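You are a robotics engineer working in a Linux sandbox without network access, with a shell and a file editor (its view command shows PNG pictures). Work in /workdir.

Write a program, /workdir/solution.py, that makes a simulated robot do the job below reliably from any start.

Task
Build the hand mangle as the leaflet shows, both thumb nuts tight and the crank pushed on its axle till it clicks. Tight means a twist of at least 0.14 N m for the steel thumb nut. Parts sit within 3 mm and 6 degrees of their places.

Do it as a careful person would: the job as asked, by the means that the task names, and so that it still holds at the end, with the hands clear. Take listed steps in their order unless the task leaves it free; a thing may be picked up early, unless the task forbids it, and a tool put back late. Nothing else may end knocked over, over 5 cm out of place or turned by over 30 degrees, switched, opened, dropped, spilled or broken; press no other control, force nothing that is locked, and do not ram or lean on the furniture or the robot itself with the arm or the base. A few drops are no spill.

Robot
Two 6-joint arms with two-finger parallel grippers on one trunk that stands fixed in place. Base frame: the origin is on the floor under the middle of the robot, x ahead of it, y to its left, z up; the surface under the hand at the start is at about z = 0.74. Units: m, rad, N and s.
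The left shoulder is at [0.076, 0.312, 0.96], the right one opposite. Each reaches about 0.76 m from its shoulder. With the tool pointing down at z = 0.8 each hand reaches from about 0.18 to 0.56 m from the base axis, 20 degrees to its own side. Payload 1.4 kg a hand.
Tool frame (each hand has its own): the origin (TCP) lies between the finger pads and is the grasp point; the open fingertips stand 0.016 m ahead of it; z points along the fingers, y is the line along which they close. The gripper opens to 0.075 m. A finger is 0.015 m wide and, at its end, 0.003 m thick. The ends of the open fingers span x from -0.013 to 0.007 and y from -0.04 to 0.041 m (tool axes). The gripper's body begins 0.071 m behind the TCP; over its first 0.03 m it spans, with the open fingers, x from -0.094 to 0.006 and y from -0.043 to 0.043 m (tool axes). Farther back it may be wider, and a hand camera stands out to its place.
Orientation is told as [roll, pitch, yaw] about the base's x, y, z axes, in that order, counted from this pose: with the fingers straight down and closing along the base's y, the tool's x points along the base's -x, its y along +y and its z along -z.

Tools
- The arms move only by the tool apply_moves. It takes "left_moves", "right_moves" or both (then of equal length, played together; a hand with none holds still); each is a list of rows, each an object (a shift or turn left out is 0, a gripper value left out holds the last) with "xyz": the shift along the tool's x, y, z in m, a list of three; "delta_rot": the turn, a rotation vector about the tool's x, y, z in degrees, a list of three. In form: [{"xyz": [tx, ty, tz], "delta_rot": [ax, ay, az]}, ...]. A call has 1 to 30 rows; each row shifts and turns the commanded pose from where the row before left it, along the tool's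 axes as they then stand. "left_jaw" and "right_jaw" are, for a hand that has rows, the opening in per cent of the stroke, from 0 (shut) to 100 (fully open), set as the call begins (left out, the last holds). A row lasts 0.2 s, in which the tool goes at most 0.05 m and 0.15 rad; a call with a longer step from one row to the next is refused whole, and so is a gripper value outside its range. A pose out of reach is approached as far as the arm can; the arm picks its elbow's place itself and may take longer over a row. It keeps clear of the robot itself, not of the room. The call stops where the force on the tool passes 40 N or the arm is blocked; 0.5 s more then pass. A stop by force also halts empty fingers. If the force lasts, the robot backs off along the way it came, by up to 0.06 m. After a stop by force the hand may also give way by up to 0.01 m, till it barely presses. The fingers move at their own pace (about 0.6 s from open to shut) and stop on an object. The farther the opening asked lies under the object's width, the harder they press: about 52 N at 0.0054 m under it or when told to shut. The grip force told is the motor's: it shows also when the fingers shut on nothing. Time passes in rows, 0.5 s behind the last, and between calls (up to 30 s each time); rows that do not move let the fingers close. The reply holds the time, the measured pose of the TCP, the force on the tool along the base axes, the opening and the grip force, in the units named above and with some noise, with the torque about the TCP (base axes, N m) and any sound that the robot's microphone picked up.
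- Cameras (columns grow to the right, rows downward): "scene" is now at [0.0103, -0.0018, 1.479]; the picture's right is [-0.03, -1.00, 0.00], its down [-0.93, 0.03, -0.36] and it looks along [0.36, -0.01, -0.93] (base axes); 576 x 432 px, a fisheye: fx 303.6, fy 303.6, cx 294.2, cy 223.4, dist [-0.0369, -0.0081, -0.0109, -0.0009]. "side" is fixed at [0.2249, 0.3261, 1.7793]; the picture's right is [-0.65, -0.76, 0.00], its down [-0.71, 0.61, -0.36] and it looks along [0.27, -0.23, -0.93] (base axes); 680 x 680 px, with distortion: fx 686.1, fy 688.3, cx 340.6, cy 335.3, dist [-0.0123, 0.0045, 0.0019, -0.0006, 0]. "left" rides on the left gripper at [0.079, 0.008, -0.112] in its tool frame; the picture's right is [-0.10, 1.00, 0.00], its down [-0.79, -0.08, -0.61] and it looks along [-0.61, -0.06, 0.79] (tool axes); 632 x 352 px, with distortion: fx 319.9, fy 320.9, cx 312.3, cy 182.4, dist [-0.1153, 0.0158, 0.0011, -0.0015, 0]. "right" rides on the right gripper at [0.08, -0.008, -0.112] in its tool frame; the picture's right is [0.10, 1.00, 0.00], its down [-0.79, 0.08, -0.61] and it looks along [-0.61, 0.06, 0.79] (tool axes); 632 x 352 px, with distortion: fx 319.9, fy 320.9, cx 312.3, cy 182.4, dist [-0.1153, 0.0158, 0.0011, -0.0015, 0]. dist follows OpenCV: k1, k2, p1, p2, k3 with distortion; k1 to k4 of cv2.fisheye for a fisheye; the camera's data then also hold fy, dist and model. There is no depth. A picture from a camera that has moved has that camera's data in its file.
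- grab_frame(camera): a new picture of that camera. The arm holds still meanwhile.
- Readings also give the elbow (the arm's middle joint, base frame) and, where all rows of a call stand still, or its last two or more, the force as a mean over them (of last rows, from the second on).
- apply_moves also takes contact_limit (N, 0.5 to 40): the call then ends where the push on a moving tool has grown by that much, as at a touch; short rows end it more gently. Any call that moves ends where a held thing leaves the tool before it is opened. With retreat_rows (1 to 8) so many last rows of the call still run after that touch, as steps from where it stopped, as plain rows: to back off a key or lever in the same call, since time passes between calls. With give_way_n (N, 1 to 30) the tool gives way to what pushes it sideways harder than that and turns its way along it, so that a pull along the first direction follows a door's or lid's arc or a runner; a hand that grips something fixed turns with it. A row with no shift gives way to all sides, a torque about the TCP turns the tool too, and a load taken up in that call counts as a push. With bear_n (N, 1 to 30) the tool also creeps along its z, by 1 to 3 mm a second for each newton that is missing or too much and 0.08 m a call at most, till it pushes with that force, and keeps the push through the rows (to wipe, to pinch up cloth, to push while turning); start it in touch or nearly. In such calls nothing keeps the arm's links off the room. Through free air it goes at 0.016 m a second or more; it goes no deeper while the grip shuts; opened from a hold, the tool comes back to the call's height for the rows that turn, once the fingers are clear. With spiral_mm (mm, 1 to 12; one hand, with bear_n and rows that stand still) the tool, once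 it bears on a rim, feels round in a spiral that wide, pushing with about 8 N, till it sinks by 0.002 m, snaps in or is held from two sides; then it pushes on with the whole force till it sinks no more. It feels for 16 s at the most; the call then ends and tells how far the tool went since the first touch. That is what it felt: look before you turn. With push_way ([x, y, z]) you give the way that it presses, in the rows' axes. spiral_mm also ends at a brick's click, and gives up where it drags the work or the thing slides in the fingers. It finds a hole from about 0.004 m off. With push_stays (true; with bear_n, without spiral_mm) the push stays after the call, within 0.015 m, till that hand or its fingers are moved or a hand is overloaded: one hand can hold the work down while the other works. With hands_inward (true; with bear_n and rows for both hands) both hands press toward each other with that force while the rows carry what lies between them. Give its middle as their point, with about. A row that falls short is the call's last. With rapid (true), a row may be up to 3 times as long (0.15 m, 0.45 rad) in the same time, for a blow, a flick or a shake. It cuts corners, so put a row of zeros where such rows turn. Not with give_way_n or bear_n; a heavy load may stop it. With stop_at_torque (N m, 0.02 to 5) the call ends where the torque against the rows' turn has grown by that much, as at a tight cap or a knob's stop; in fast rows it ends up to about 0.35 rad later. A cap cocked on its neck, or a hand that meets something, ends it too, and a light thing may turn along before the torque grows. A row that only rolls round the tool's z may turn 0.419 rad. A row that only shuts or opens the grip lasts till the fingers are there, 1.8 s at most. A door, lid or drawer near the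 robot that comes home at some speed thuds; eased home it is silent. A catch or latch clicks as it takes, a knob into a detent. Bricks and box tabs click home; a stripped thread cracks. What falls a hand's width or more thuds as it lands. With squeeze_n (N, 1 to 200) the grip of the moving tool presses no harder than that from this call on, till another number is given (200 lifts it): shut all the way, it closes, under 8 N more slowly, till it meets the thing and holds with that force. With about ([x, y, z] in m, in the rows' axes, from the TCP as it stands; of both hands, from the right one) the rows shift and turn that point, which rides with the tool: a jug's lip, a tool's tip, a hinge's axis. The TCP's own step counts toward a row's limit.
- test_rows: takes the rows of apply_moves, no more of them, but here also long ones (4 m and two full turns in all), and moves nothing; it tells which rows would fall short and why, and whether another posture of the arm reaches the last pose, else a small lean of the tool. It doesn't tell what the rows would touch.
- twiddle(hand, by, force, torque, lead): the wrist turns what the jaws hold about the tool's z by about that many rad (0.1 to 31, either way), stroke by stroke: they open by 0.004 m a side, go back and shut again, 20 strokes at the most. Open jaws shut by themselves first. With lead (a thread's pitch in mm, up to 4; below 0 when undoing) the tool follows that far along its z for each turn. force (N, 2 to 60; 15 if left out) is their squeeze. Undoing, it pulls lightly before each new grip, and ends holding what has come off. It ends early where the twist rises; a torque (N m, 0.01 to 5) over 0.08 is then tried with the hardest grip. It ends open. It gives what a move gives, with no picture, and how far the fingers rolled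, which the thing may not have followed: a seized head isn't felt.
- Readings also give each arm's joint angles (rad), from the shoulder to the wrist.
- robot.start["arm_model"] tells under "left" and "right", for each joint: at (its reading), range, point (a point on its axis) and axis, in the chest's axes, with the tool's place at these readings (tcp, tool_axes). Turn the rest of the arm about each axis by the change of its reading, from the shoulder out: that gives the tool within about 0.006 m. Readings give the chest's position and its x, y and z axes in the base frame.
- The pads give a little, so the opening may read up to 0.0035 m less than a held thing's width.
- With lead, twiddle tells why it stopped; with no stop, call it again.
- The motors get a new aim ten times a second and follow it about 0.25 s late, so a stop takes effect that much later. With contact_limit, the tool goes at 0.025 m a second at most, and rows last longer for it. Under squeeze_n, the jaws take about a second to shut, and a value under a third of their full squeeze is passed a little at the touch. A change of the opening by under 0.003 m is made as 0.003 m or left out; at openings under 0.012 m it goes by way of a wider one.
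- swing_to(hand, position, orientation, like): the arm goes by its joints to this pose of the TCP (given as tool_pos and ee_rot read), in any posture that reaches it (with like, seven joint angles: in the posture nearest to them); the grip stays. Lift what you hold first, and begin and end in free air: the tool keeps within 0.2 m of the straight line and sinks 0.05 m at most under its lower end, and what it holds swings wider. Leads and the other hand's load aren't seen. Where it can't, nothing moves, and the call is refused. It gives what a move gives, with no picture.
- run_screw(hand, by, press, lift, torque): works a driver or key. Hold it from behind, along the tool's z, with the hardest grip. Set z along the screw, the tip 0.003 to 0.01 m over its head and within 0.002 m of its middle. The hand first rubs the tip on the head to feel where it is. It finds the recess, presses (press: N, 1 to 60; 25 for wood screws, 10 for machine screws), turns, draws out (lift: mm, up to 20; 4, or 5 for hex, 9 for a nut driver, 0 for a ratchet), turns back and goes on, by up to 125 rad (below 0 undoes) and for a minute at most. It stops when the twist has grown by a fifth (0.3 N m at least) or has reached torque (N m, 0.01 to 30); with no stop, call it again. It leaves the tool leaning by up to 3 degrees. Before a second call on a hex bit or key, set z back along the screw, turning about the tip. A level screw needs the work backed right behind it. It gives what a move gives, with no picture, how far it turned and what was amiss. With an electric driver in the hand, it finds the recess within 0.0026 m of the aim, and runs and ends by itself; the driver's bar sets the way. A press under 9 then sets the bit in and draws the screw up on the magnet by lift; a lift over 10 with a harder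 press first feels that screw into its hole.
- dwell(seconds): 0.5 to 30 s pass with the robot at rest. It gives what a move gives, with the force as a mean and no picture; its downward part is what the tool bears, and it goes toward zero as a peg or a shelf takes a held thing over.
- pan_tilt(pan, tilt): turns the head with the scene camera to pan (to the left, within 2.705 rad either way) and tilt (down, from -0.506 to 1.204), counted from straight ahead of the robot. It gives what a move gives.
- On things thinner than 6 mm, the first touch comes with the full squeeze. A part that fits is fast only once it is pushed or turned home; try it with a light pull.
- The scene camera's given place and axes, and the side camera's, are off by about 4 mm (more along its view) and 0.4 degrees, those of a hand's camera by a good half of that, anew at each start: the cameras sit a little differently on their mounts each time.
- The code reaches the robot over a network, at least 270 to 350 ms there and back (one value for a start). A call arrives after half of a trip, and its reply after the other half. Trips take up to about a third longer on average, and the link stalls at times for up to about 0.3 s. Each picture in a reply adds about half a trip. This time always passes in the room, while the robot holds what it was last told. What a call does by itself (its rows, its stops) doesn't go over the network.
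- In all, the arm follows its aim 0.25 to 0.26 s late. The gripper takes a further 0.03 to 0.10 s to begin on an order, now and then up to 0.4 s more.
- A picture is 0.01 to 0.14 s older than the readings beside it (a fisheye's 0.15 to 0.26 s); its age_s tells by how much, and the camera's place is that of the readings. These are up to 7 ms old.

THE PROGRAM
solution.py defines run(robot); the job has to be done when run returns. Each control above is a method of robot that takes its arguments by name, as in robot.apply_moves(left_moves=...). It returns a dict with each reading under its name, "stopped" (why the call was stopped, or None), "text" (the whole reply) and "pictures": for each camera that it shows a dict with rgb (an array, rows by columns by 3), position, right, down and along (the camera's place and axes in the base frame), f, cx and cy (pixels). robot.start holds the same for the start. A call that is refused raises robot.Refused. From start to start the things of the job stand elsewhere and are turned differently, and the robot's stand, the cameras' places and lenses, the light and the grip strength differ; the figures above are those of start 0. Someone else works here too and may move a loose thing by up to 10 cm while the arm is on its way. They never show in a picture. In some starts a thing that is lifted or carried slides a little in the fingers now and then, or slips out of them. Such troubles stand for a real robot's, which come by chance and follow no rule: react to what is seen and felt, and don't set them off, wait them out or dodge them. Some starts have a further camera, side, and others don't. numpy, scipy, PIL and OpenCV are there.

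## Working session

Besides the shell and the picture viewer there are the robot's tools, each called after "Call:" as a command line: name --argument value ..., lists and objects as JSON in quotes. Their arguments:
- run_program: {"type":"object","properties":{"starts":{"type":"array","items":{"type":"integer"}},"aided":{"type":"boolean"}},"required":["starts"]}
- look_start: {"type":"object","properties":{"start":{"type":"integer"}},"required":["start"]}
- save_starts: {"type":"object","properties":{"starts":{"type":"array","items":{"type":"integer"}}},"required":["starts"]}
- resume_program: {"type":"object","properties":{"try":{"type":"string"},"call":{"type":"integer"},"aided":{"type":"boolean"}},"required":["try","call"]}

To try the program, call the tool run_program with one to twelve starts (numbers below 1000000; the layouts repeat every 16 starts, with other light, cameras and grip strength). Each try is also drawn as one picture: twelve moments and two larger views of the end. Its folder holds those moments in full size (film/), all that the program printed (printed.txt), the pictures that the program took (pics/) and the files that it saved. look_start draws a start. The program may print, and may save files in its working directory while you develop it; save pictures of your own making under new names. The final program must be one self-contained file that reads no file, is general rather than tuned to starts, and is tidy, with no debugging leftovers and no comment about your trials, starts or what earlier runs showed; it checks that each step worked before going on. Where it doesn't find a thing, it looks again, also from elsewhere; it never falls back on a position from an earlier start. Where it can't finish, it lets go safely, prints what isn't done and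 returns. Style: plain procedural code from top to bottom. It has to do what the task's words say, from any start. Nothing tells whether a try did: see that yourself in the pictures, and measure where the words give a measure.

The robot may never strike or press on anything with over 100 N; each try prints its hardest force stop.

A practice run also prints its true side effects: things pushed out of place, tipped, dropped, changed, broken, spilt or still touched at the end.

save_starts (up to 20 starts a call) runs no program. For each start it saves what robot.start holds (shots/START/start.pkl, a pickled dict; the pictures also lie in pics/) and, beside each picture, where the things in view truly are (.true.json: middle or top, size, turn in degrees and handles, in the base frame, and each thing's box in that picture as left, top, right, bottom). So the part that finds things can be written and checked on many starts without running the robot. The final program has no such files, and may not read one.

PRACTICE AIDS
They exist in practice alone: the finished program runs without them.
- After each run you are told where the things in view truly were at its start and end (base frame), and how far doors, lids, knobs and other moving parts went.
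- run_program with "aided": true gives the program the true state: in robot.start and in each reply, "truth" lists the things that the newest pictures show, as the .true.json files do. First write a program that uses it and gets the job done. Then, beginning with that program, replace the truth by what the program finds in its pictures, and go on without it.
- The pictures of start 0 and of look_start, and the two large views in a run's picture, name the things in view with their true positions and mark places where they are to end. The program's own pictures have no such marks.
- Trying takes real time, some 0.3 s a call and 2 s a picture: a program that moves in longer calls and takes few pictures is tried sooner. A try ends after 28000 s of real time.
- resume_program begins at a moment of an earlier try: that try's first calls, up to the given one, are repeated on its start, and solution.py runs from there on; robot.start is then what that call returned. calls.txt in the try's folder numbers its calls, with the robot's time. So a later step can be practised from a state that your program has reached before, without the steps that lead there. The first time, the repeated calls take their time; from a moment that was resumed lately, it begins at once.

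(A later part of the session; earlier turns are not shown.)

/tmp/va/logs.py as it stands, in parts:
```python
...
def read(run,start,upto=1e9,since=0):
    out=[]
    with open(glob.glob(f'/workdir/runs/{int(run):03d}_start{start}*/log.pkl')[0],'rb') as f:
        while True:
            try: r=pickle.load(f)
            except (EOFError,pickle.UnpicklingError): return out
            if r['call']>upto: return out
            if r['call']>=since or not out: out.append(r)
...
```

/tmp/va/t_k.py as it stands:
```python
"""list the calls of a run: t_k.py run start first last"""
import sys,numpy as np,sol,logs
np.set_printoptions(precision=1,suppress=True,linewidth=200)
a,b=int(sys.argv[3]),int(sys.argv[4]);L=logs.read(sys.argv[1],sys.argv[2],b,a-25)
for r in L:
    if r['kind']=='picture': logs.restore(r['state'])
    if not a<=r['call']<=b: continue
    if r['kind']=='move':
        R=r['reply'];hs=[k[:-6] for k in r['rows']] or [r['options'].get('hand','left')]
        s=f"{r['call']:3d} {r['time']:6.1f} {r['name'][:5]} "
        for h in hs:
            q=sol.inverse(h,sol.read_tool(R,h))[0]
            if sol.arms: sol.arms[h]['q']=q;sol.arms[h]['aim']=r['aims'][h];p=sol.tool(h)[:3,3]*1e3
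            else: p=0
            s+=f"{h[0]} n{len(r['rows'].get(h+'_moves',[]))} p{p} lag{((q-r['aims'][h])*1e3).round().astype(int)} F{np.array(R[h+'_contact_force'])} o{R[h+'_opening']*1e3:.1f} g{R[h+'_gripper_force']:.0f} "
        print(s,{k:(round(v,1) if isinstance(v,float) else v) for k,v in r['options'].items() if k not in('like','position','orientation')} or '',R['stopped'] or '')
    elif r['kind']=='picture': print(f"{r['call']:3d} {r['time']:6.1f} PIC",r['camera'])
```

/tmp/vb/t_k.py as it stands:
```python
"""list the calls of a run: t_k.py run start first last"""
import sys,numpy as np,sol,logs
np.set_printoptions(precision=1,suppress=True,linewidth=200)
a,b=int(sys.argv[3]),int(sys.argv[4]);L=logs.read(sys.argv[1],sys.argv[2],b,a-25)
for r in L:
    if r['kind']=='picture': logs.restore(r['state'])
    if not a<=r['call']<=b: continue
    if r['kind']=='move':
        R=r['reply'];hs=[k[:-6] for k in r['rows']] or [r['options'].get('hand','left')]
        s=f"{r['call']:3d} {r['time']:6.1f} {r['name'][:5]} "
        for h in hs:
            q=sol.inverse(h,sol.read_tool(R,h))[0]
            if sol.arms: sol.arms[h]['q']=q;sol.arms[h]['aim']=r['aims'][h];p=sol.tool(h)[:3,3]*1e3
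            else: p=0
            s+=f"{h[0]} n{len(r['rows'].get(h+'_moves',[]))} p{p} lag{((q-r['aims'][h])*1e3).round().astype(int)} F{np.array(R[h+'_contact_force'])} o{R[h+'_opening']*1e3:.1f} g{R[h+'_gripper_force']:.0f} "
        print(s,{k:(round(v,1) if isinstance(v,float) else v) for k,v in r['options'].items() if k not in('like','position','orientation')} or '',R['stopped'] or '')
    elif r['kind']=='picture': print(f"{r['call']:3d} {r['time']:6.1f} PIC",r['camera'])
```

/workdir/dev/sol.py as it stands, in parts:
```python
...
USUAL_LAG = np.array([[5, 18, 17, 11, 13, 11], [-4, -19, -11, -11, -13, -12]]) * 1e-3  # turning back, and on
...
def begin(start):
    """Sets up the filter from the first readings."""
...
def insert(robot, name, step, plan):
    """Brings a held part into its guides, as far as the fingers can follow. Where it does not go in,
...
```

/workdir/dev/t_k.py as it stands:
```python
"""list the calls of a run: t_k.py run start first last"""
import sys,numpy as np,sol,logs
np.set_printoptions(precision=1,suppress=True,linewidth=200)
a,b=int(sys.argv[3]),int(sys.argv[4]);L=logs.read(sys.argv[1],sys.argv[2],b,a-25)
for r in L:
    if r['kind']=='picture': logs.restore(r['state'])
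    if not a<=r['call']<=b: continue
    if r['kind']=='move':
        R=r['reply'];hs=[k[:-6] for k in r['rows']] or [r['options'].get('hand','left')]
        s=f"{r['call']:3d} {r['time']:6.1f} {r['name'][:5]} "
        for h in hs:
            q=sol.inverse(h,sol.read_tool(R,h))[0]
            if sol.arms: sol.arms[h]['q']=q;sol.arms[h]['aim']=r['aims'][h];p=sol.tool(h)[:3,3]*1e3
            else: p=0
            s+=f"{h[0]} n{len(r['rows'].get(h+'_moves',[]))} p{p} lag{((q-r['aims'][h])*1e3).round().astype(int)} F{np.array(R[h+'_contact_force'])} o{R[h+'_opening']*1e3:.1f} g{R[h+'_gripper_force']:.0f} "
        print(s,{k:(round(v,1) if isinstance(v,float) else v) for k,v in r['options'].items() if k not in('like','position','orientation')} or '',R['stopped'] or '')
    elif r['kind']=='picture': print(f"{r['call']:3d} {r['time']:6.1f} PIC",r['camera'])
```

```bash
cd /workdir/dev; for a in "020 71 143 157" "020 71 318 331" "019 55 150 167"; do echo == $a; timeout 100 python3 t_k.py $a | cut -c1-150; done
```

```text
== 020 71 143 157
143  367.2 PIC left
144  372.1 apply r n6 p[  1.4 -65.1  51.6] lag[ -1 -23 -13  13  -1  -9] F[-0.8  1.3  3. ] o55.3 g52   
145  373.6 apply r n2 p[  1.4 -65.2  51.1] lag[ -1 -21 -15  14   1  -8] F[-0.3  0.3  1.5] o56.0 g8  {'right_jaw': 0.0, 'squeeze_n': 7} 
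146  375.5 apply r n5 p[  0.6 -57.9  49.3] lag[ -7 -16  10   7  22  -8] F[-0.5 -1.9  0.3] o56.0 g8   
147  378.1 apply r n9 p[  0.1 -64.7  45.6] lag[ 23  16 -28 -22 -23  15] F[1.5 5.6 0.9] o56.0 g8   
148  380.2 apply r n6 p[  0.2 -63.9  47.4] lag[ 10 -18  17 -25   0   8] F[-2.9 -1.9 -1. ] o56.0 g8   
149  382.1 apply r n5 p[ -1.2 -63.9  45.8] lag[ -9  12 -21 -23   4 -10] F[3.9 2.1 1.6] o56.0 g8   
150  384.9 apply r n9 p[ -0.  -63.7  47.5] lag[  4 -30  22 -40  22   8] F[-1.9 -1.7 -0.6] o56.0 g8   
151  386.8 apply r n5 p[  0.8 -58.5  47.8] lag[ -8 -19   9   9  20  -8] F[-0.6 -3.6  0.7] o56.0 g8   
152  389.5 apply r n9 p[  1.3 -65.   46.7] lag[ 20   2 -21 -25 -23  13] F[1.7 6.5 3. ] o56.0 g9   
153  391.6 apply r n6 p[  1.3 -63.2  52.1] lag[ -2 -12  16 -12  -5 -10] F[-2.4 -2.2  0.1] o56.0 g8   
154  392.8 apply r n2 p[  1.3 -63.3  52.2] lag[ -3 -13  17 -12  -6  -8] F[-0.9 -1.3 -1.1] o55.3 g50  {'right_jaw': 0.0, 'squeeze_n': 200} 
155  394.7 apply r n5 p[  1.6 -62.1  49.1] lag[ -3 -11 -11   9  -5  -6] F[-0.7  1.  -0.7] o55.3 g50   
156  396.6 apply r n5 p[ -1.1 -63.5  51.6] lag[ 10 -18  15  -9  12  10] F[-3.2 -1.9 -0.5] o55.3 g50   
157  398.4 apply r n5 p[ -0.9 -63.9  47.6] lag[  7 -28 -13   6   5   4] F[0.4 0.6 4.9] o55.3 g50   
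== 020 71 318 331
318  876.2 PIC left
319  879.8 apply r n6 p[ -0.7 -57.5  55.8] lag[ -4 -36  -8  14  -7 -11] F[-0.2  0.6  2.5] o55.3 g53   
320  881.0 apply r n2 p[ -0.9 -57.4  55.1] lag[ -3 -32 -12  16  -5 -10] F[-1.  -1.4  4. ] o55.8 g9  {'right_jaw': 0.0, 'squeeze_n': 7} 
321  883.1 apply r n6 p[ -2.2 -52.5  51.2] lag[-12 -22  17  22  24 -10] F[-2.5 -4.6  0.1] o55.8 g8   
322  885.5 apply r n8 p[ -2.4 -59.   49.4] lag[ 15  14 -30  -9 -25  13] F[1.8 6.1 2.5] o55.8 g8   
323  887.5 apply r n5 p[ -2.  -57.   49.3] lag[  6 -14   6   0   8 -11] F[-1.9 -1.8  1. ] o55.8 g8   
324  889.5 apply r n5 p[ -3.1 -58.3  49.3] lag[-11  10 -22 -12  10 -14] F[5.  3.6 3. ] o55.8 g8   
325  892.1 apply r n9 p[ -2.  -56.4  48.2] lag[  1 -30  25 -30  32  10] F[-2.3 -3.3  0.4] o55.8 g9   
326  894.0 apply r n5 p[ -1.2 -53.   48.2] lag[ -9 -24  23  14  31 -14] F[-2.7 -6.2 -0.5] o55.8 g9   
327  896.4 apply r n7 p[ -1.1 -59.4  47.5] lag[ 15  11 -29 -12 -18  11] F[2.3 5.3 3.4] o55.8 g8   
328  898.4 apply r n6 p[  1.3 -56.4  55. ] lag[ -4 -18  13  -6 -12 -12] F[-3.  -3.8 -0.6] o55.8 g9   
329  899.6 apply r n2 p[  1.3 -56.3  55.2] lag[ -4 -14   5   0 -12 -10] F[-3.9 -3.2 -0.9] o55.3 g50  {'right_jaw': 0.0, 'squeeze_n': 200} 
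330  901.5 apply r n5 p[  2.9 -55.5  52.2] lag[ -5 -19  -9   4 -11 -11] F[ 0.1 -0.8  1. ] o55.3 g50   
331  903.4 apply r n5 p[  2.5 -55.4  51. ] lag[ -3 -36 -16  10   0  -7] F[-1.9 -1.4  5.7] o55.3 g51   
== 019 55 150 167
150  385.6 apply r n11 p[  0.5 -55.3  57.6] lag[  1 -23  -8   8 -11  -9] F[ 0.5 -0.3  0.5] o55.4 g53   
151  385.6 PIC right
152  385.6 PIC left
153  390.5 apply r n12 p[  1.8 -57.4  54.8] lag[  1 -20  -8   5 -12  -9] F[ 0.1 -0.7  0.3] o55.4 g53   
154  390.5 PIC right
155  390.5 PIC left
156  393.8 apply r n5 p[ -0.3 -59.3  46.3] lag[  1 -32 -13  14  -9  -9] F[-0.8 -1.5  3.6] o55.4 g53   
157  395.1 apply r n2 p[ -0.  -59.9  45.4] lag[  0 -27 -17  17 -10  -8] F[-1.6 -0.8  3.6] o55.9 g8  {'right_jaw': 0.0, 'squeeze_n': 7} 
158  397.4 apply r n7 p[  0.1 -56.7  45.1] lag[ -7 -28  22  21   4 -12] F[-2.6 -3.9  1.2] o55.9 g8   
159  399.6 apply r n6 p[ -1.7 -62.3  45.2] lag[ 13   9 -21  -9 -19  16] F[3.  4.9 3. ] o55.9 g8   
160  401.7 apply r n6 p[ -1.1 -61.4  45.1] lag[  2 -28  17   3   8   9] F[-2.  -2.2  0.6] o55.9 g8   
161  403.7 apply r n5 p[ -2.1 -61.1  45. ] lag[-11  18 -37   8   7 -15] F[4.6 3.1 1.9] o55.9 g8   
162  406.2 apply r n8 p[ -2.4 -59.4  43.9] lag[  1 -34  18 -17  33  13] F[-2.7 -3.2  1. ] o55.9 g8   
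163  408.3 apply r n6 p[ -1.1 -55.7  43.5] lag[ -5 -34  28  18  31  -9] F[-4.  -4.1  1.3] o55.9 g8   
164  410.4 apply r n6 p[ -0.7 -62.7  42.7] lag[ 11   9 -24 -11 -13  16] F[3.5 5.1 2.5] o55.9 g8   
165  412.3 apply r n5 p[ -1.2 -60.6  43. ] lag[  2 -32  22  -5  19  11] F[-3.8 -3.4  1.1] o55.9 g8   
166  413.7 apply r n2 p[ -1.2 -60.7  43. ] lag[  2 -33  24  -7  19  10] F[-3.2 -2.3  1.1] o55.5 g51  {'right_jaw': 0.0, 'squeeze_n': 200} 
167  415.0 apply r n2 p[ -0.5 -60.8  42.9] lag[ 2 -1  0 -1  3  1] F[1.4 1.6 1. ] o55.5 g51   
```

```bash
cd /workdir/dev; for a in "020 62 193 206" "020 60 205 218"; do echo == $a; timeout 100 python3 t_k.py $a | cut -c1-150; done; sed -n '/^def rub_in/,/^def sink/p' ../src/j_building.py
```

```text
== 020 62 193 206
193  498.6 PIC left
194  502.2 apply r n6 p[ -1.  -61.2  50.1] lag[ -2 -19   2  13   1  -8] F[-3.3 -2.4  0.4] o55.2 g52   
195  503.5 apply r n2 p[ -0.1 -60.8  49.6] lag[ -2 -22   8   3   2  -7] F[2.1 3.5 4.5] o55.9 g8  {'right_jaw': 0.0, 'squeeze_n': 7} 
196  505.7 apply r n7 p[  2.1 -53.7  54.3] lag[-12 -23  23  16  29  -7] F[-1.2 -3.1  0.7] o55.9 g8   
197  508.4 apply r n9 p[ -3.4 -60.4  44.9] lag[ 13   4 -16 -16  -7  14] F[2.  3.2 2.3] o55.9 g8   
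198  510.2 apply r n5 p[  4.1 -57.   52.7] lag[  1 -10  -2  -2   6   6] F[-3.6 -4.2 -0.4] o55.9 g9   
199  512.2 apply r n5 p[  9.3 -51.4  51.3] lag[  4 -13   5  -5 -10   5] F[-3.4 -2.6 -0.2] o55.9 g8   
200  514.8 apply r n9 p[  7.  -56.2  45.3] lag[  2   2 -15   2  -2  -6] F[3.5 3.2 2.9] o56.1 g10   
201  516.9 apply r n6 p[  6.7 -54.   51.3] lag[-12 -19  18   9  33  -7] F[-1.  -2.3  0.8] o55.9 g9   
202  519.7 apply r n10 p[  2.6 -60.6  44.9] lag[  9   8 -36 -10   6  14] F[3.2 4.9 3.9] o56.1 g9   
203  522.2 apply r n8 p[ 10.8 -52.2  63.4] lag[-1 -6 -6 -1  5 -7] F[-1.9 -1.2 -0.9] o55.9 g8   
204  523.4 apply r n2 p[ 10.5 -51.6  63.5] lag[ 0 -6 -7 -1  5 -6] F[ 0.3  0.8 -0.6] o55.4 g53  {'right_jaw': 0.0, 'squeeze_n': 200} 
205  525.5 apply r n6 p[ 11.  -50.8  46.2] lag[ -2 -12   7  -2   1  -8] F[2.5 1.5 3.8] o55.4 g53   
206  527.3 apply r n5 p[ 11.2 -50.1  45.1] lag[ -1 -18 -20   5  10  -6] F[3.3 2.6 6.4] o55.4 g53   
== 020 60 205 218
205  556.1 PIC left
206  559.3 apply r n6 p[ -1.1 -60.2  54.3] lag[ -3  -7 -10  15  12   8] F[2.  0.8 2.9] o55.2 g56   
207  560.6 apply r n2 p[ -1.  -59.8  53.8] lag[-3 -8 -6 10 12  8] F[2.1 2.8 3.4] o55.8 g9  {'right_jaw': 0.0, 'squeeze_n': 7} 
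208  562.9 apply r n6 p[ -0.  -54.9  58.5] lag[-11  -8   9  32   1  -8] F[-3.  -5.2 -1.5] o55.8 g9   
209  565.6 apply r n9 p[ -0.9 -61.5  49.5] lag[ 14   9 -26 -16 -16  18] F[2.5 5.6 2.8] o55.8 g9   
210  567.4 apply r n5 p[  1.6 -57.9  60.3] lag[  3 -21  17  -9  10   9] F[-3.  -2.8 -1.1] o55.8 g9   
211  569.9 apply r n8 p[ -3.8 -63.1  53.8] lag[-12  -1 -30  13   8 -13] F[2.8 1.7 2.4] o55.8 g9   
212  572.4 apply r n8 p[ -5.8 -55.3  55.8] lag[  5 -16  10  -7  15   9] F[-1.7 -0.2 -1.5] o55.8 g9   
213  574.7 apply r n7 p[  1.6 -46.2  56.5] lag[  3 -25  26 -10  -5  -9] F[-3.1 -2.6 -1.3] o55.8 g9   
214  578.4 apply r n14 p[ -0.3 -61.9  46. ] lag[ 17   5 -19 -25 -21  14] F[-0.1  3.7 -0.2] o55.8 g9   
215  581.8 apply r n13 p[  5.  -52.2  69.8] lag[ -3 -23  25 -13  14  -5] F[-3.2 -1.9 -1.6] o55.8 g9   
216  583.1 apply r n2 p[  4.9 -51.4  69.6] lag[ -3 -18  15  -8  11  -5] F[-3.2 -3.2 -0.1] o55.2 g53  {'right_jaw': 0.0, 'squeeze_n': 200} 
217  585.1 apply r n6 p[  5.1 -50.3  50.3] lag[ -3   4 -13  13   9  -5] F[2.1 2.1 1.6] o55.2 g53   
218  587.0 apply r n5 p[  4.7 -49.9  50.6] lag[ -1 -17 -14   5  21  -6] F[3.2 4.  5.6] o55.2 g52   
def rub_in(robot, name, step, plan):
    """Works the leaning pan in between its rails: along its length till both ends of its low edge have dropped in,
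    then against the rail, and, level, to both ends of its play and back to the middle. A light grip lets it rock."""
    hand, side = plan['hand'], np.sign(plan['lean']) * EX
    point, leaning = leading_points(name, tool(hand)).mean(0), seating(name, step, plan, .003)
    plan['lean'] = 0
    level = seating(name, step, plan)
    play(robot, {hand: pushing(hand, leaning, -2.5 * EZ, point, .002)})
    set_jaws(robot, hand, 0, squeeze_n=7)
    for T, way in ((leaning, EY), (leaning, -EY), (leaning, 0 * EY), (leaning, side), (level, side / 3), (level, EY), (level, -EY)):
        before = tool(hand)
        play(robot, {hand: pushing(hand, shift(.005 * way) @ T, 1.5 * way - 2.5 * EZ, point, .0015)})
    straight(robot, hand, shift(-miss(hand, before, point) / 2 + .002 * EZ) @ tool(hand), .001)
    set_jaws(robot, hand, 0, squeeze_n=200)


def sink(robot, name, step, plan, end):
```

```bash
cd /workdir/dev; cat > /tmp/lg.py <<'E'
import sys;sys.path.insert(0,'/workdir/dev')
import logs,sol
from sol import *
np.set_printoptions(precision=0,suppress=True,linewidth=200)
print(USUAL_LAG*1e3)
for run,s,a,b in (('020',62,140,200),('020',60,185,210),('020',71,128,144),('019',55,140,156)):
    L=logs.read(run,s,b,a);begin(L[0]['reply'])
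    for r in L[1:]:
        if r['kind']=='picture' and r['camera']=='right':
            A=r['state']['arms']['right'];print(s,r['call'],(A['lag']-USUAL_LAG).ravel()*1e3,'q',(A['q']*100))
E
timeout 200 python3 /tmp/lg.py; timeout 100 python3 t_k.py 020 62 140 158 | cut -c1-150
```

```text
[[  5.  18.  17.  11.  13.  11.]
 [ -4. -19. -11. -11. -13. -12.]]
62 147 [ 0. -2. 10. -9. -6. -5.  8. -4.  3. -3.  3.  4.] q [ 75. 110.  78. 134. 169. -67.]
62 152 [ 0. -2. 10.  9. -6. -5. -2. 27.  1. -3.  4.  4.] q [ 76. 108.  92. 122. 173. -65.]
62 157 [ 0. -2. 10. -6. -6. -5.  1. 14.  9. -3.  0.  4.] q [ 76. 106.  92. 120. 173. -65.]
62 177 [ 0. -2. 10. -6. -6. -5.  0. -6. 12. -3.  4.  6.] q [ 73. 120.  66. 141. 162. -70.]
62 182 [ 0. -2. 10. -5. -6. -5.  0.  5. 17. -3.  9.  3.] q [ 73. 121.  68. 141. 164. -70.]
62 187 [  0.  -2.  10.   9.  -6.  -5.   2.  30. -18.  -3.  10.   5.] q [ 73. 120.  66. 140. 162. -70.]
62 192 [ 0. -2. 10. -6. -6. -5.  2. 21.  6. -3.  4.  5.] q [ 73. 120.  68. 140. 162. -71.]
60 191 [0. 0. 0. 0. 0. 0. 0. 0. 0. 0. 0. 0.] q [ 78. 108.  80. 133. 166. -70.]
60 196 [ 0.  0.  0. -5.  0.  0. -3. 23.  5.  0. -4.  1.] q [ 79. 108.  91. 124. 172. -68.]
60 201 [ 0.  0.  0. -5.  0.  0.  1. 30. -0.  0. -2.  4.] q [ 79. 108.  91. 124. 172. -67.]
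60 204 [ 0.  0.  0.  0.  0.  0.  1. 30. -4.  0. -2.  6.] q [ 79. 107.  90. 125. 172. -67.]
71 132 [  5.   1.  -9. -11.   2.  -3.   6.   3.   6.  -2.   4.   1.] q [ 76. 110.  78. 140. 169. -66.]
71 137 [ 5.  1. -9.  3.  2. -3. -1.  4. -7. -2. -0.  0.] q [ 76. 105.  96. 125. 174. -63.]
71 142 [ 5.  1. -9. -1.  2. -3. -1. 11. -2. -2.  5.  4.] q [ 71. 104.  95. 126. 162. -69.]
55 146 [0. 0. 0. 0. 0. 0. 0. 0. 0. 0. 0. 0.] q [ 74. 117.  65. 147. 169. -67.]
55 151 [ 0.  0.  0. -2.  0.  0.  5. -6.  2.  0.  3.  3.] q [ 75. 111.  86. 129. 175. -64.]
55 154 [ 0.  0.  0. -5.  0.  0.  5. -3.  1.  0.  1.  3.] q [ 75. 111.  86. 128. 174. -64.]
140  381.5 apply r n12 p[  13.3 -373.    26.1] lag[  3 -24  -4   7 -10   6] F[0.4 0.2 0.3] o69.3 g0   
141  385.1 apply r n14 p[  13.4 -374.7   25.2] lag[  5 -21  -8   7 -13   7] F[-0.6 -0.4 -0.3] o69.3 g0   
142  387.4 apply r n6 p[  13.2 -374.8   25. ] lag[  6 -20  -8   8 -11   9] F[-1.4  1.   3.9] o55.4 g55  {'right_jaw': 0.0, 'squeeze_n': 200} 
143  389.4 apply r n6 p[   9.6 -375.7   54.2] lag[  5  31  15 -14  -8   6] F[ 0.5  0.8 -1.8] o55.4 g55   
144  394.8 apply r n22 p[ -3.  -56.5  78.1] lag[  4 -21  28   2 -11   6] F[-2.7 -1.7  0.1] o55.4 g55   
145  400.5 apply l n21 p[-105.2  148.5  109.1] lag[-10 -13  -9  14  17   4] F[0.  0.5 1.2] o58.3 g0   
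146  402.6 apply l n4 p[-104.7  147.9  108. ] lag[-10 -12  -5   7  13  -5] F[ 0.6 -0.4  0.4] o0.0 g40  {'left_jaw': 0.0} 
147  402.6 PIC right
148  402.6 PIC left
149  406.7 apply r n10 p[  2.6 -59.7  54.7] lag[  0  -9 -14   9 -15  -7] F[-1.   1.1  0.6] o55.4 g55   
150  409.8 apply r n11 p[  2.3 -61.1  53.3] lag[ -4   1 -15  14 -12  -9] F[1.7 1.4 1. ] o55.4 g55   
151  413.0 apply r n12 p[ -0.6 -61.8  52.3] lag[-6 11 -8 19 -9 -8] F[2.5 0.4 0.2] o55.4 g55   
152  413.0 PIC right
153  413.0 PIC left
154  417.8 apply r n13 p[  3.9 -53.6  59.9] lag[ -7   5 -13  11 -14  -9] F[ 2.1  1.2 -1.2] o55.4 g55   
155  421.0 apply r n12 p[  0.6 -56.1  56.9] lag[ -5   2  -5   6 -14  -9] F[ 0.9 -0.1 -0.4] o55.4 g55   
156  424.3 apply r n12 p[  1.2 -56.2  59.4] lag[ -3  -2  -1   5 -13  -8] F[ 0.2  1.1 -0.7] o55.4 g55   
157  424.3 PIC right
158  424.3 PIC left
```

```bash
cd /workdir; cat mk; wc -l src/*.py; diff /tmp/src_019/j_building.py src/j_building.py
```

```text
#!/bin/bash
# ./mk [dev files...]: solution.py = src/*.py (+ dev files); dev/sol.py = src only, for offline tests
cd /workdir
cat src/*.py > dev/sol.py
cat src/*.py "$@" > solution.py
python3 -m py_compile solution.py && wc -l solution.py
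   154 src/a_geometry.py
   174 src/b_shapes.py
   167 src/c_belief.py
   362 src/d_seeing.py
   391 src/d_spotting.py
   404 src/e_moving.py
   312 src/f_planning.py
    62 src/g_start.py
   212 src/h_handling.py
   120 src/i_pressing.py
    97 src/i_screwing.py
   339 src/j_building.py
    61 src/k_run.py
  2855 total
114c114
<     then against the rail, and once more along its length when it is level. A light grip lets it rock."""
---
>     then against the rail, and, level, to both ends of its play and back to the middle. A light grip lets it rock."""
121c121,122
<     for T, way in ((leaning, EY), (leaning, -EY), (leaning, 0 * EY), (leaning, side), (level, side / 3), (level, EY), (level, -EY), (level, 0 * EY)):
---
>     for T, way in ((leaning, EY), (leaning, -EY), (leaning, 0 * EY), (leaning, side), (level, side / 3), (level, EY), (level, -EY)):
>         before = tool(hand)
122a124
>     straight(robot, hand, shift(-miss(hand, before, point) / 2 + .002 * EZ) @ tool(hand), .001)
```

```bash
cd /workdir; cat src/e_moving.py
```

```text
# ---------------------------------------------------------------- keeping clear

def balls(points, radius):
    points = np.reshape(points, (-1, 3))
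    return np.c_[points, np.full(len(points), radius * MM)]


BODY_BALLS = np.vstack([
    balls(grid(np.linspace(-84, -3, 6), np.linspace(-35, 35, 6), [-77]) * MM, 12),
    balls(grid([-72, -44, -16], [-22, 0, 22], [-98]) * MM, 24), balls(grid([-44], [0], [-125]) * MM, 38),
    balls(grid([-44], [0], [-165, -220]) * MM, 54), balls(grid(np.arange(0, 70, 16), [0], [-122]) * MM, 17),
    balls(grid([82], [0], [-120]) * MM, 25)])
FINGER_BALLS = {s: np.vstack([balls(skin(FINGERS[s]['pieces'][:1], 4.5), 0), balls(skin(FINGERS[s]['pieces'][1:], 11), 1)])
                for s in BOTH}


def finger_balls(opening):
    return np.vstack([FINGER_BALLS[s] + [0, s * opening / 2, 0, 0] for s in BOTH])


def hand_balls(opening):
    return np.vstack([BODY_BALLS, finger_balls(opening)])


def laden_balls(hand):
    name, B = held(hand), hand_balls(arms[hand]['opening'])
    return np.vstack([B, balls(move(own_pose(name), SKIN[KINDS[name]]), 0)]) if name else B


def finger_bodies(opening, T=at()):
    return [(FINGERS[s], T @ shift(EY * s * opening / 2)) for s in BOTH]


def arm_bodies(hand, q=None):
    """An arm's shapes, posed on the board."""
    T, elbow = tool(hand, q), chain(hand, arms[hand]['q'] if q is None else q)[0]
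    return [(PALM, T), (WRIST, T), (FOREARM, stand() @ elbow), *finger_bodies(arms[hand]['opening'], T)]


def arm_zone(hand, q=None):
    """The room that the other arm has to leave to this one."""
    return [(HAND_ZONE, tool(hand, q)), arm_bodies(hand, q)[2]]


def obstacles(hand):
    """All that a hand has to keep clear of, but the other arm."""
    posed = dict(room=(ROOM, table()), trunk=(TRUNK, stand()), board=(SHAPES['board'], at()))
    posed.update({name: (bulk_of(name), where(name)) for name, thing in things.items() if thing['hand'] != hand})
    if len(things) < len(KINDS):
        posed.update({name: (bulk_of(name), T) for name, T in lost().items()}, unknown=(UNKNOWN, at()))
    return list(posed.values())


def clearance(T, B, posed, far=.03):
    """For each pose T: the gap between the balls B, carried by it, and the posed shapes (at most far)."""
    if np.size(T) / 16 * len(B) > 3e5:
        halves = np.array_split(np.reshape(T, (-1, 4, 4)), 2)
        return np.concatenate([clearance(half, B, posed, far) for half in halves]).reshape(np.shape(T)[:-2])
    P = np.ascontiguousarray(move(np.reshape(T, (-1, 4, 4)), B[:, :3]).reshape(-1, 3).T, np.float32)
    radius = np.tile(B[:, 3], len(P.T) // len(B)).astype(np.float32)
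    gap = np.full(len(radius), far)

    def near(i, V):
        low, high = V.min(0) - far, V.max(0) + far
        for k in (2, 1, 0):
            i = i[np.abs(P[k, i] - (low[k] + high[k]) / 2) < (high[k] - low[k]) / 2 + radius[i]]
        return i

    everywhere = np.arange(len(radius))
    for body, M in posed:
        some = near(everywhere, move(M, body['V']))
        for c in body['pieces'] if len(some) else ():
            i = near(some, move(M, c['V']))
            gap[i] = np.minimum(gap[i], outside([c], move(inv(M), P[:, i].T)) - radius[i])
    return gap.reshape(np.shape(T)[:-2] + (len(B),)).min(-1)


def luck(hand, T):
    """For tool poses: 1, but less near those at which something has gone wrong before."""
    factor = np.ones(T.shape[:-2])
    for F in [F for failed, F in world['failed'] if failed == hand]:
        apart = np.linalg.norm((T - F)[..., :3, 3], axis=-1) / .05 + np.linalg.norm((T - F)[..., :3, :3], axis=(-2, -1)) / .6
        factor *= 1 - .8 * np.exp(-apart ** 2)
    return factor


def shun():
    """Remembers that something went wrong at the tool pose that was last aimed for."""
    world['failed'] += [world['intent']] if world['intent'] else []
    world['intent'] = None


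# ---------------------------------------------------------------- moving the arms
# The joints are soft and have friction, so each trails its command by a lag that depends on the way it last moved.

WIND_UP = np.array([8, 20, 20, 14, 10, 10]) * 1e-3
WEIGHTS = dict(frame=1.7, lower_roller=3.3, upper_roller=3.4, bar=1.)


class Stopped(Exception):
    """A move ended early."""


TROUBLES = Stopped, LookupError, ValueError  # the latter two: a thing was lost from sight, or no way was found


def note(reply):
    for hand, arm in arms.items():
        arm.update(q=inverse(hand, read_tool(reply, hand))[0], opening=reply[hand + '_opening'])
    world['time'] = reply['time']
    world['clicks'] += any(sound in str(reply.get('heard')) for sound in ('click', 'snap'))
    return reply


def strides(hand, path):
    T = forward(hand, path)
    return untwist(inv(T[:-1]) @ T[1:])


def lengths(steps, shift_per_row, turn_per_row):
    return np.maximum(np.linalg.norm(steps[:, :3], axis=1) / shift_per_row, np.linalg.norm(steps[:, 3:], axis=1) / turn_per_row)


def between(path, s):
    return np.array([np.interp(s, np.arange(len(path)), column) for column in np.transpose(path)]).T


def rows_along(hand, path):
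    """Rows that take the command along a path. The robot rounds each row, and the next one makes up for that."""
    T, rows = forward(hand, arms[hand]['aim']), []
    for goal in forward(hand, path):
        x = untwist(inv(T) @ goal)
        xyz, degrees = x[:3].round(4), (x[3:] / DEG).round(2)
        rows.append(dict(xyz=xyz.tolist(), delta_rot=degrees.tolist()))
        T = T @ twist(np.r_[xyz, degrees * DEG])
    arms[hand]['aim'] = inverse(hand, T)[0]
    return rows


def play(robot, aims, strict=True, **options):
    """Commands joint angles, a row at a time; aims holds a path for each hand that moves.
    Unless strict, the move may end where the robot holds the arm back from itself."""
    paths = {hand: np.vstack([arms[hand]['aim'], np.clip(path, Q_LOW + .005, Q_HIGH - .005)]) for hand, path in aims.items()}
    cuts = np.max([lengths(strides(hand, path), .045, .14) for hand, path in paths.items()], axis=0).astype(int) + 1
    s = np.cumsum(np.repeat(1 / cuts, cuts))
    for first in range(0, len(s), 30):
        rows = {hand + '_moves': rows_along(hand, between(path, s[first:first + 30])) for hand, path in paths.items()}
        reply = note(robot.apply_moves(**rows, **options))
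        if reply['stopped'] or 'out of reach' in reply['text']:
            for hand in aims:
                lose_aim(hand)
            if reply['stopped'] or strict:
                raise Stopped(reply['stopped'] or 'held back')
            break
    return reply


def play_together(robot, paths):
    count = max(len(path) for path in paths.values())
    return play(robot, {hand: between(path, np.linspace(0, len(path) - 1, count)) for hand, path in paths.items()})


def relax(hand):
    """The command under which the arm stays where it is without pressing on anything."""
    return arms[hand]['q'] - arms[hand]['lag'].mean(0)


def burden(hand, q):
    """What to add to the command for the arm to bear the thing that it holds."""
    name = held(hand)
    if not name:
        return 0
    return jacobian(hand, q, move(own_pose(name), shape_of(name)['mid']))[..., 2, :] * WEIGHTS.get(KINDS[name], .4) / STIFFNESS


def lose_aim(hand):
    arms[hand].update(aim=relax(hand) + burden(hand, arms[hand]['q']), adrift=True)


def regain_aim(robot, hand):
    """After a call that moved the command by itself, sets it anew. The hand has to be in free air."""
    arm = arms[hand]
    if arm['adrift']:
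        T = forward(hand, arm['aim'])
        with contextlib.suppress(robot.Refused):
            note(robot.swing_to(hand=hand, position=T[:3, 3].tolist(), like=np.insert(arm['aim'], 2, 0).tolist(),
                                orientation=Rotation.from_matrix((T @ DOWN)[:3, :3]).as_euler('xyz').tolist()))
            arm['adrift'] = False


def paced(hand, corners, speed=.03):
    """Rows along straight lines in the joints, with a gentle start and end; speed is in m a row."""
    dense = between(corners, np.linspace(0, len(corners) - 1, 20 * len(corners) - 19))
    s = np.r_[0, np.cumsum(lengths(strides(hand, dense), speed, speed * 4.2) + 1e-9)]
    count = int(s[-1]) + 2
    pace = np.cumsum(np.minimum(np.minimum(np.arange(count), np.arange(count)[::-1]) + 1, 2))
    return between(dense, np.interp(pace / pace[-1] * s[-1], s, np.arange(len(dense))))


def ahead_of(hand, path):
    """The commands under which the readings follow the path; also each joint's last way and how far it went so."""
    arm = arms[hand]
    way = (arm['aim'] > relax(hand) + burden(hand, arm['q'])).astype(int)
    turned_at, extreme, aims = arm['q'].copy(), arm['q'].copy(), []
    for q in path:
        onward = (q - extreme) * (2 * way - 1)
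        turning = onward < -1e-3
        way = np.where(turning, 1 - way, way)
        turned_at, extreme = np.where(turning, extreme, turned_at), np.where(turning | (onward > 0), q, extreme)
        aims.append(q - arm['lag'][way, np.arange(6)])
    return np.array(aims) + burden(hand, path), way, np.abs(extreme - turned_at)


def glide(robot, hand, path, **options):
    """Leads the readings along a path through free air, and learns the joints' lag from that."""
    arm = arms[hand]
    if (np.minimum(path - Q_LOW, Q_HIGH - path) < -.04).any():
        raise Stopped('out of reach')
    aims, way, run = ahead_of(hand, path)
    play(robot, {hand: np.vstack([aims, aims[-1]])}, **options)
    if np.abs(arm['q'] - path[-1]).max() > .08:
        lose_aim(hand)
        raise Stopped('off course')
    j = np.flatnonzero(run > .7 * WIND_UP)
    usual = USUAL_LAG[way[j], j]
    arm['lag'][way[j], j] = np.clip((arm['q'] - arm['aim'] + burden(hand, arm['q']))[j], usual - .03, usual + .03)


def line(hand, start, end, step):
    """The joints' rows for a straight move of the tool."""
    x = untwist(inv(start) @ end)
    count = int(lengths(x[None], step, step * 6)[0]) + 1
    return joints(hand, start @ twist(np.outer(np.arange(1, count + 1) / count, x)))[0]


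def run_up(hand, T, way, run):
    """A path that ends with a straight run to T along the way, and in which every joint arrives with its known lag."""
    start = shift(-way * run) @ T
    first, second, last = joints(hand, np.array([shift(-way * .009) @ start, start, T]))[0]
    sense = np.where(last - second > -1e-3, 1, -1)
    wound = second - sense * np.maximum(sense * (second - first), WIND_UP - np.abs(last - second))
    return np.vstack([paced(hand, [arms[hand]['q'], wound], .012), between([wound, second], [.33, .67, 1]),
                      line(hand, start, T, max(.003, run / 6))])


def raised(q, angle):
    """The arm lifted at the shoulder and, if it is folded, at the elbow; the tool still points about the same way."""
    elbow = np.clip(q[2] - 1.7, 0, .8)
    return np.clip(q + angle * np.array([0, -1, -elbow, 1 + elbow, 0, 0]), Q_LOW + .05, Q_HIGH - .05)


def sampled(hand, corners, step):
    """Joint angles along straight lines in the joints, the tool going about step from one to the next."""
    dense = between(corners, np.linspace(0, len(corners) - 1, 20 * len(corners) - 19))
    s = np.r_[0, np.cumsum(lengths(strides(hand, dense), step, step * 8) + 1e-9)]
    return between(dense, np.interp(np.linspace(0, s[-1], int(s[-1]) + 3), s, np.arange(len(dense))))


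def way_costs(hand, ways, step):
    """What each way costs, by its length and by how near it comes to anything."""
    runs, B = [sampled(hand, way, step) for way in ways], laden_balls(hand)
    T = tool(hand, np.vstack(runs))
    gaps = clearance(T, np.vstack([B[:len(BODY_BALLS)], B[len(BODY_BALLS)::2]]), obstacles(hand) + arm_zone(OTHER[hand]))
    return np.array([step * (1 + 2 * (np.maximum(.028 - gap, 0) / .01) ** 2).sum() + max(min(gap[0], gap[-1], .012) - gap.min(), 0) / .004
                     for gap in np.split(gaps, np.cumsum([len(run) for run in runs])[:-1])])


def route(hand, goal):
    """Corners of the cheapest clear way in the joints from here to the goal."""
    q, lifts = arms[hand]['q'], np.array([0, .08, .17, .28, .42, .6])
    ways = np.array([[q, raised(q, a), raised(goal, b), goal] for a, b in grid(lifts, lifts) if abs(a - b) < .45])
    ways = ways[np.argsort(way_costs(hand, ways, .04))[:6]]
    return ways[way_costs(hand, ways, .008).argmin()]


def park_pose(hand):
    return inverse(hand, at(300, 520 * SIDE[hand], 1010) @ turn(EZ, .6 * SIDE[hand]) @ turn(EY, -.3) @ DOWN)[0]


def park(robot, hand):
    if np.abs(arms[hand]['q'] - park_pose(hand)).max() > .2:
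        regain_aim(robot, hand)
        glide(robot, hand, paced(hand, route(hand, park_pose(hand))))


def travel(robot, hand, goal):
    """Takes a hand to the joint angles goal. The other one makes way, unless it is at work."""
    if not arms[OTHER[hand]]['busy'] and not held(OTHER[hand]):
        park(robot, OTHER[hand])
    regain_aim(robot, hand)
    glide(robot, hand, paced(hand, route(hand, goal)))
    if np.abs(arms[hand]['lag'] - USUAL_LAG).max() > .014:  # the command may not be where it is thought to be
        arms[hand]['lag'] = USUAL_LAG.copy()
        lose_aim(hand)
    regain_aim(robot, hand)


def jaw(hand, opening):
    return {hand + '_jaw': float(np.clip(opening / .075, 0, 1) * 100)}


def set_jaws(robot, hand, opening, rows=2, **options):
    return play(robot, {hand: [arms[hand]['aim']] * rows}, **jaw(hand, opening), **options)


def straight(robot, hand, T, step=.012):
    """Moves the tool straight toward T, as far as the arm can."""
    aims = ahead_of(hand, line(hand, tool(hand), T, step))[0]
    play(robot, {hand: np.vstack([aims, aims[-1]])}, strict=False)


def miss(hand, T, point=(0, 0, 0)):
    """How far a point of the tool is from where it would be at the tool pose T."""
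    return move(tool(hand), point) - move(T, point)


def arrive(robot, hand, T):
    """Comes to T along the fingers, and does so again while the readings show the fingertips beside it."""
    for _ in range(3):
        glide(robot, hand, run_up(hand, T, T[:3, 2], .02))
        if np.linalg.norm(np.cross(miss(hand, T, .01 * EZ), T[:3, 2])) < .0015:
            break


def pressing(hand, q, force, point=(0, 0, 0)):
    """What to add to the command at the joint angles q for a point of the tool to press with a force (board's axes)."""
    return force @ stand()[:3, :3] @ jacobian(hand, q, point)[..., :3, :] / STIFFNESS


def pushing(hand, T, force, point=(0, 0, 0), step=.005):
    """The commands for a straight move to T at whose end a point of the tool presses with a force."""
    aims = ahead_of(hand, line(hand, tool(hand), T, step))[0]
    aims = aims[np.minimum(np.arange(max(len(aims), 4) + 1), len(aims) - 1)] + pressing(hand, arms[hand]['q'], force, point)
    return aims + np.outer([.75, .5, .25] + [0] * (len(aims) - 3), arms[hand]['aim'] - aims[0])


# ---------------------------------------------------------------- looking from somewhere

def viewpoints(hand, target, distance, posed):
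    """Places from which a hand's camera has a point in the part of its picture that the fingers leave free.
    Returns their tool poses and joint angles, how well each can be taken, and bearing, elevation, distance and pan."""
    toward = target - move(stand(), [.06, .3 * SIDE[hand], .96])
    looks = grid(np.arange(-80, 81, 20) * DEG, np.array([15, 28, 41, 55, 70]) * DEG, [.85, 1, 1.25], np.array([0, -22, 22]) * DEG)
    aside, elevation, far, pan = looks.T
    sight = turn(EZ, np.arctan2(toward[1], toward[0]) + aside) @ turn(EY, elevation) @ pose(np.array([[0, 0, 1], [1, 0, 0], [0, 1, 0]]))
    T = shift(target) @ sight @ shift(np.outer(-far * distance, EZ)) @ turn(EY, pan) @ turn(EX, -15 * DEG) @ inv(arms[hand]['eye'])
    q, room = joints(hand, T, False)
    near = np.argsort(-room)[:max((room > .05).sum(), 10)]
    gap = clearance(T[near], np.vstack([hand_balls(arms[hand]['opening']), finger_balls(0)]), posed)
    worth = (30 * np.minimum(room[near] - .15, 0) + 300 * (gap - .03) - 50 * ((room[near] < .05) | (gap < .012)) -
             10 * np.maximum(q[near, 0] - .8, 0) + 8 * (luck(hand, T[near]) - 1))
    return T[near], q[near], worth - .1 * np.abs(q[near] - arms[hand]['q']).sum(1), looks[near]


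def look_from(robot, hand, q):
    """Takes an empty hand to the joint angles q and shuts the fingers, which then hide least, once they have been sighted."""
    world['intent'] = hand, tool(hand, q)
    travel(robot, hand, q)
    opening = 0 if arms[hand]['sighted'] else .075
    if abs(arms[hand]['opening'] - opening) > .01:
        set_jaws(robot, hand, opening, 4)


def view(robot, target, distance=.25, hands=tuple(SIDE), askew=0):
    """Looks at a point from a good place; askew (rad) asks for a view more from one side."""
    best = []
    for hand in hands:
        T, q, worth, looks = viewpoints(hand, target, distance, obstacles(hand))
        aside, elevation, far, pan = looks.T
        rays = target + unit((T @ arms[hand]['eye'])[:, :3, 3] - target)[:, None] * np.arange(.05, .2, .01)[:, None]
        score = (worth + 80 * clearance(shift(rays), balls(np.zeros(3), 0), obstacles(hand), .012).min(1) -
                 (aside - askew) ** 2 - 3 * (elevation - 55 * DEG) ** 2 - 8 * (far - 1) ** 2 - 4 * pan ** 2 -
                 2 * np.linalg.norm(target - move(stand(), [.06, .3 * SIDE[hand], .75])))
        best.append((score.max(), hand, q[score.argmax()]))
    score, hand, q = max(best, key=lambda option: option[0])
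    look_from(robot, hand, q)
    return look(robot, hand)


def imagined(hand, T):
    """Stands in for the picture that a hand would take with its tool at T."""
    view = T @ arms[hand]['eye']
    return dict(arms[hand]['lens'], hand=hand, view=view, up=view[2, :3], other_arm=arm_bodies(OTHER[hand]),
                opening=arms[hand]['opening'] if held(hand) else 0)


def telling_points(name):
    """The points of a thing whose places matter: of a round one, those on its axis."""
    V, axis = shape_of(name)['V'], AXIS.get(KINDS[name])
    return V if axis is None else np.outer(V @ axis, axis)


def vantage(hand, name, target, known, posed):
    """Where a hand's camera adds most to what is known of a thing's twist: that view's score, and the joint angles."""
    T, q, worth, looks = viewpoints(hand, target, .22 + shape_of(name)['radius'] / 3, posed)
    V = telling_points(name)
    A = np.concatenate([np.broadcast_to(np.eye(3), (len(V), 3, 3)), np.cross(np.eye(3)[:, None], V).transpose(1, 2, 0)], 2)
    lever, prior = np.einsum('nij,nik->jk', A, A) / len(V), np.diag(spread(4, 100) ** -2.)
    chosen = peaks(worth - 3 * looks[:, 2], looks * [1, 1, 0, 1], .3, 40)
    doubts = [np.trace(np.linalg.solve(prior + (known + insight(imagined(hand, T[i]), name)) / 4, lever)) for i in chosen]
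    score = .3 * worth[chosen] - np.log(doubts)
    return score.max(), q[chosen[score.argmax()]]
```

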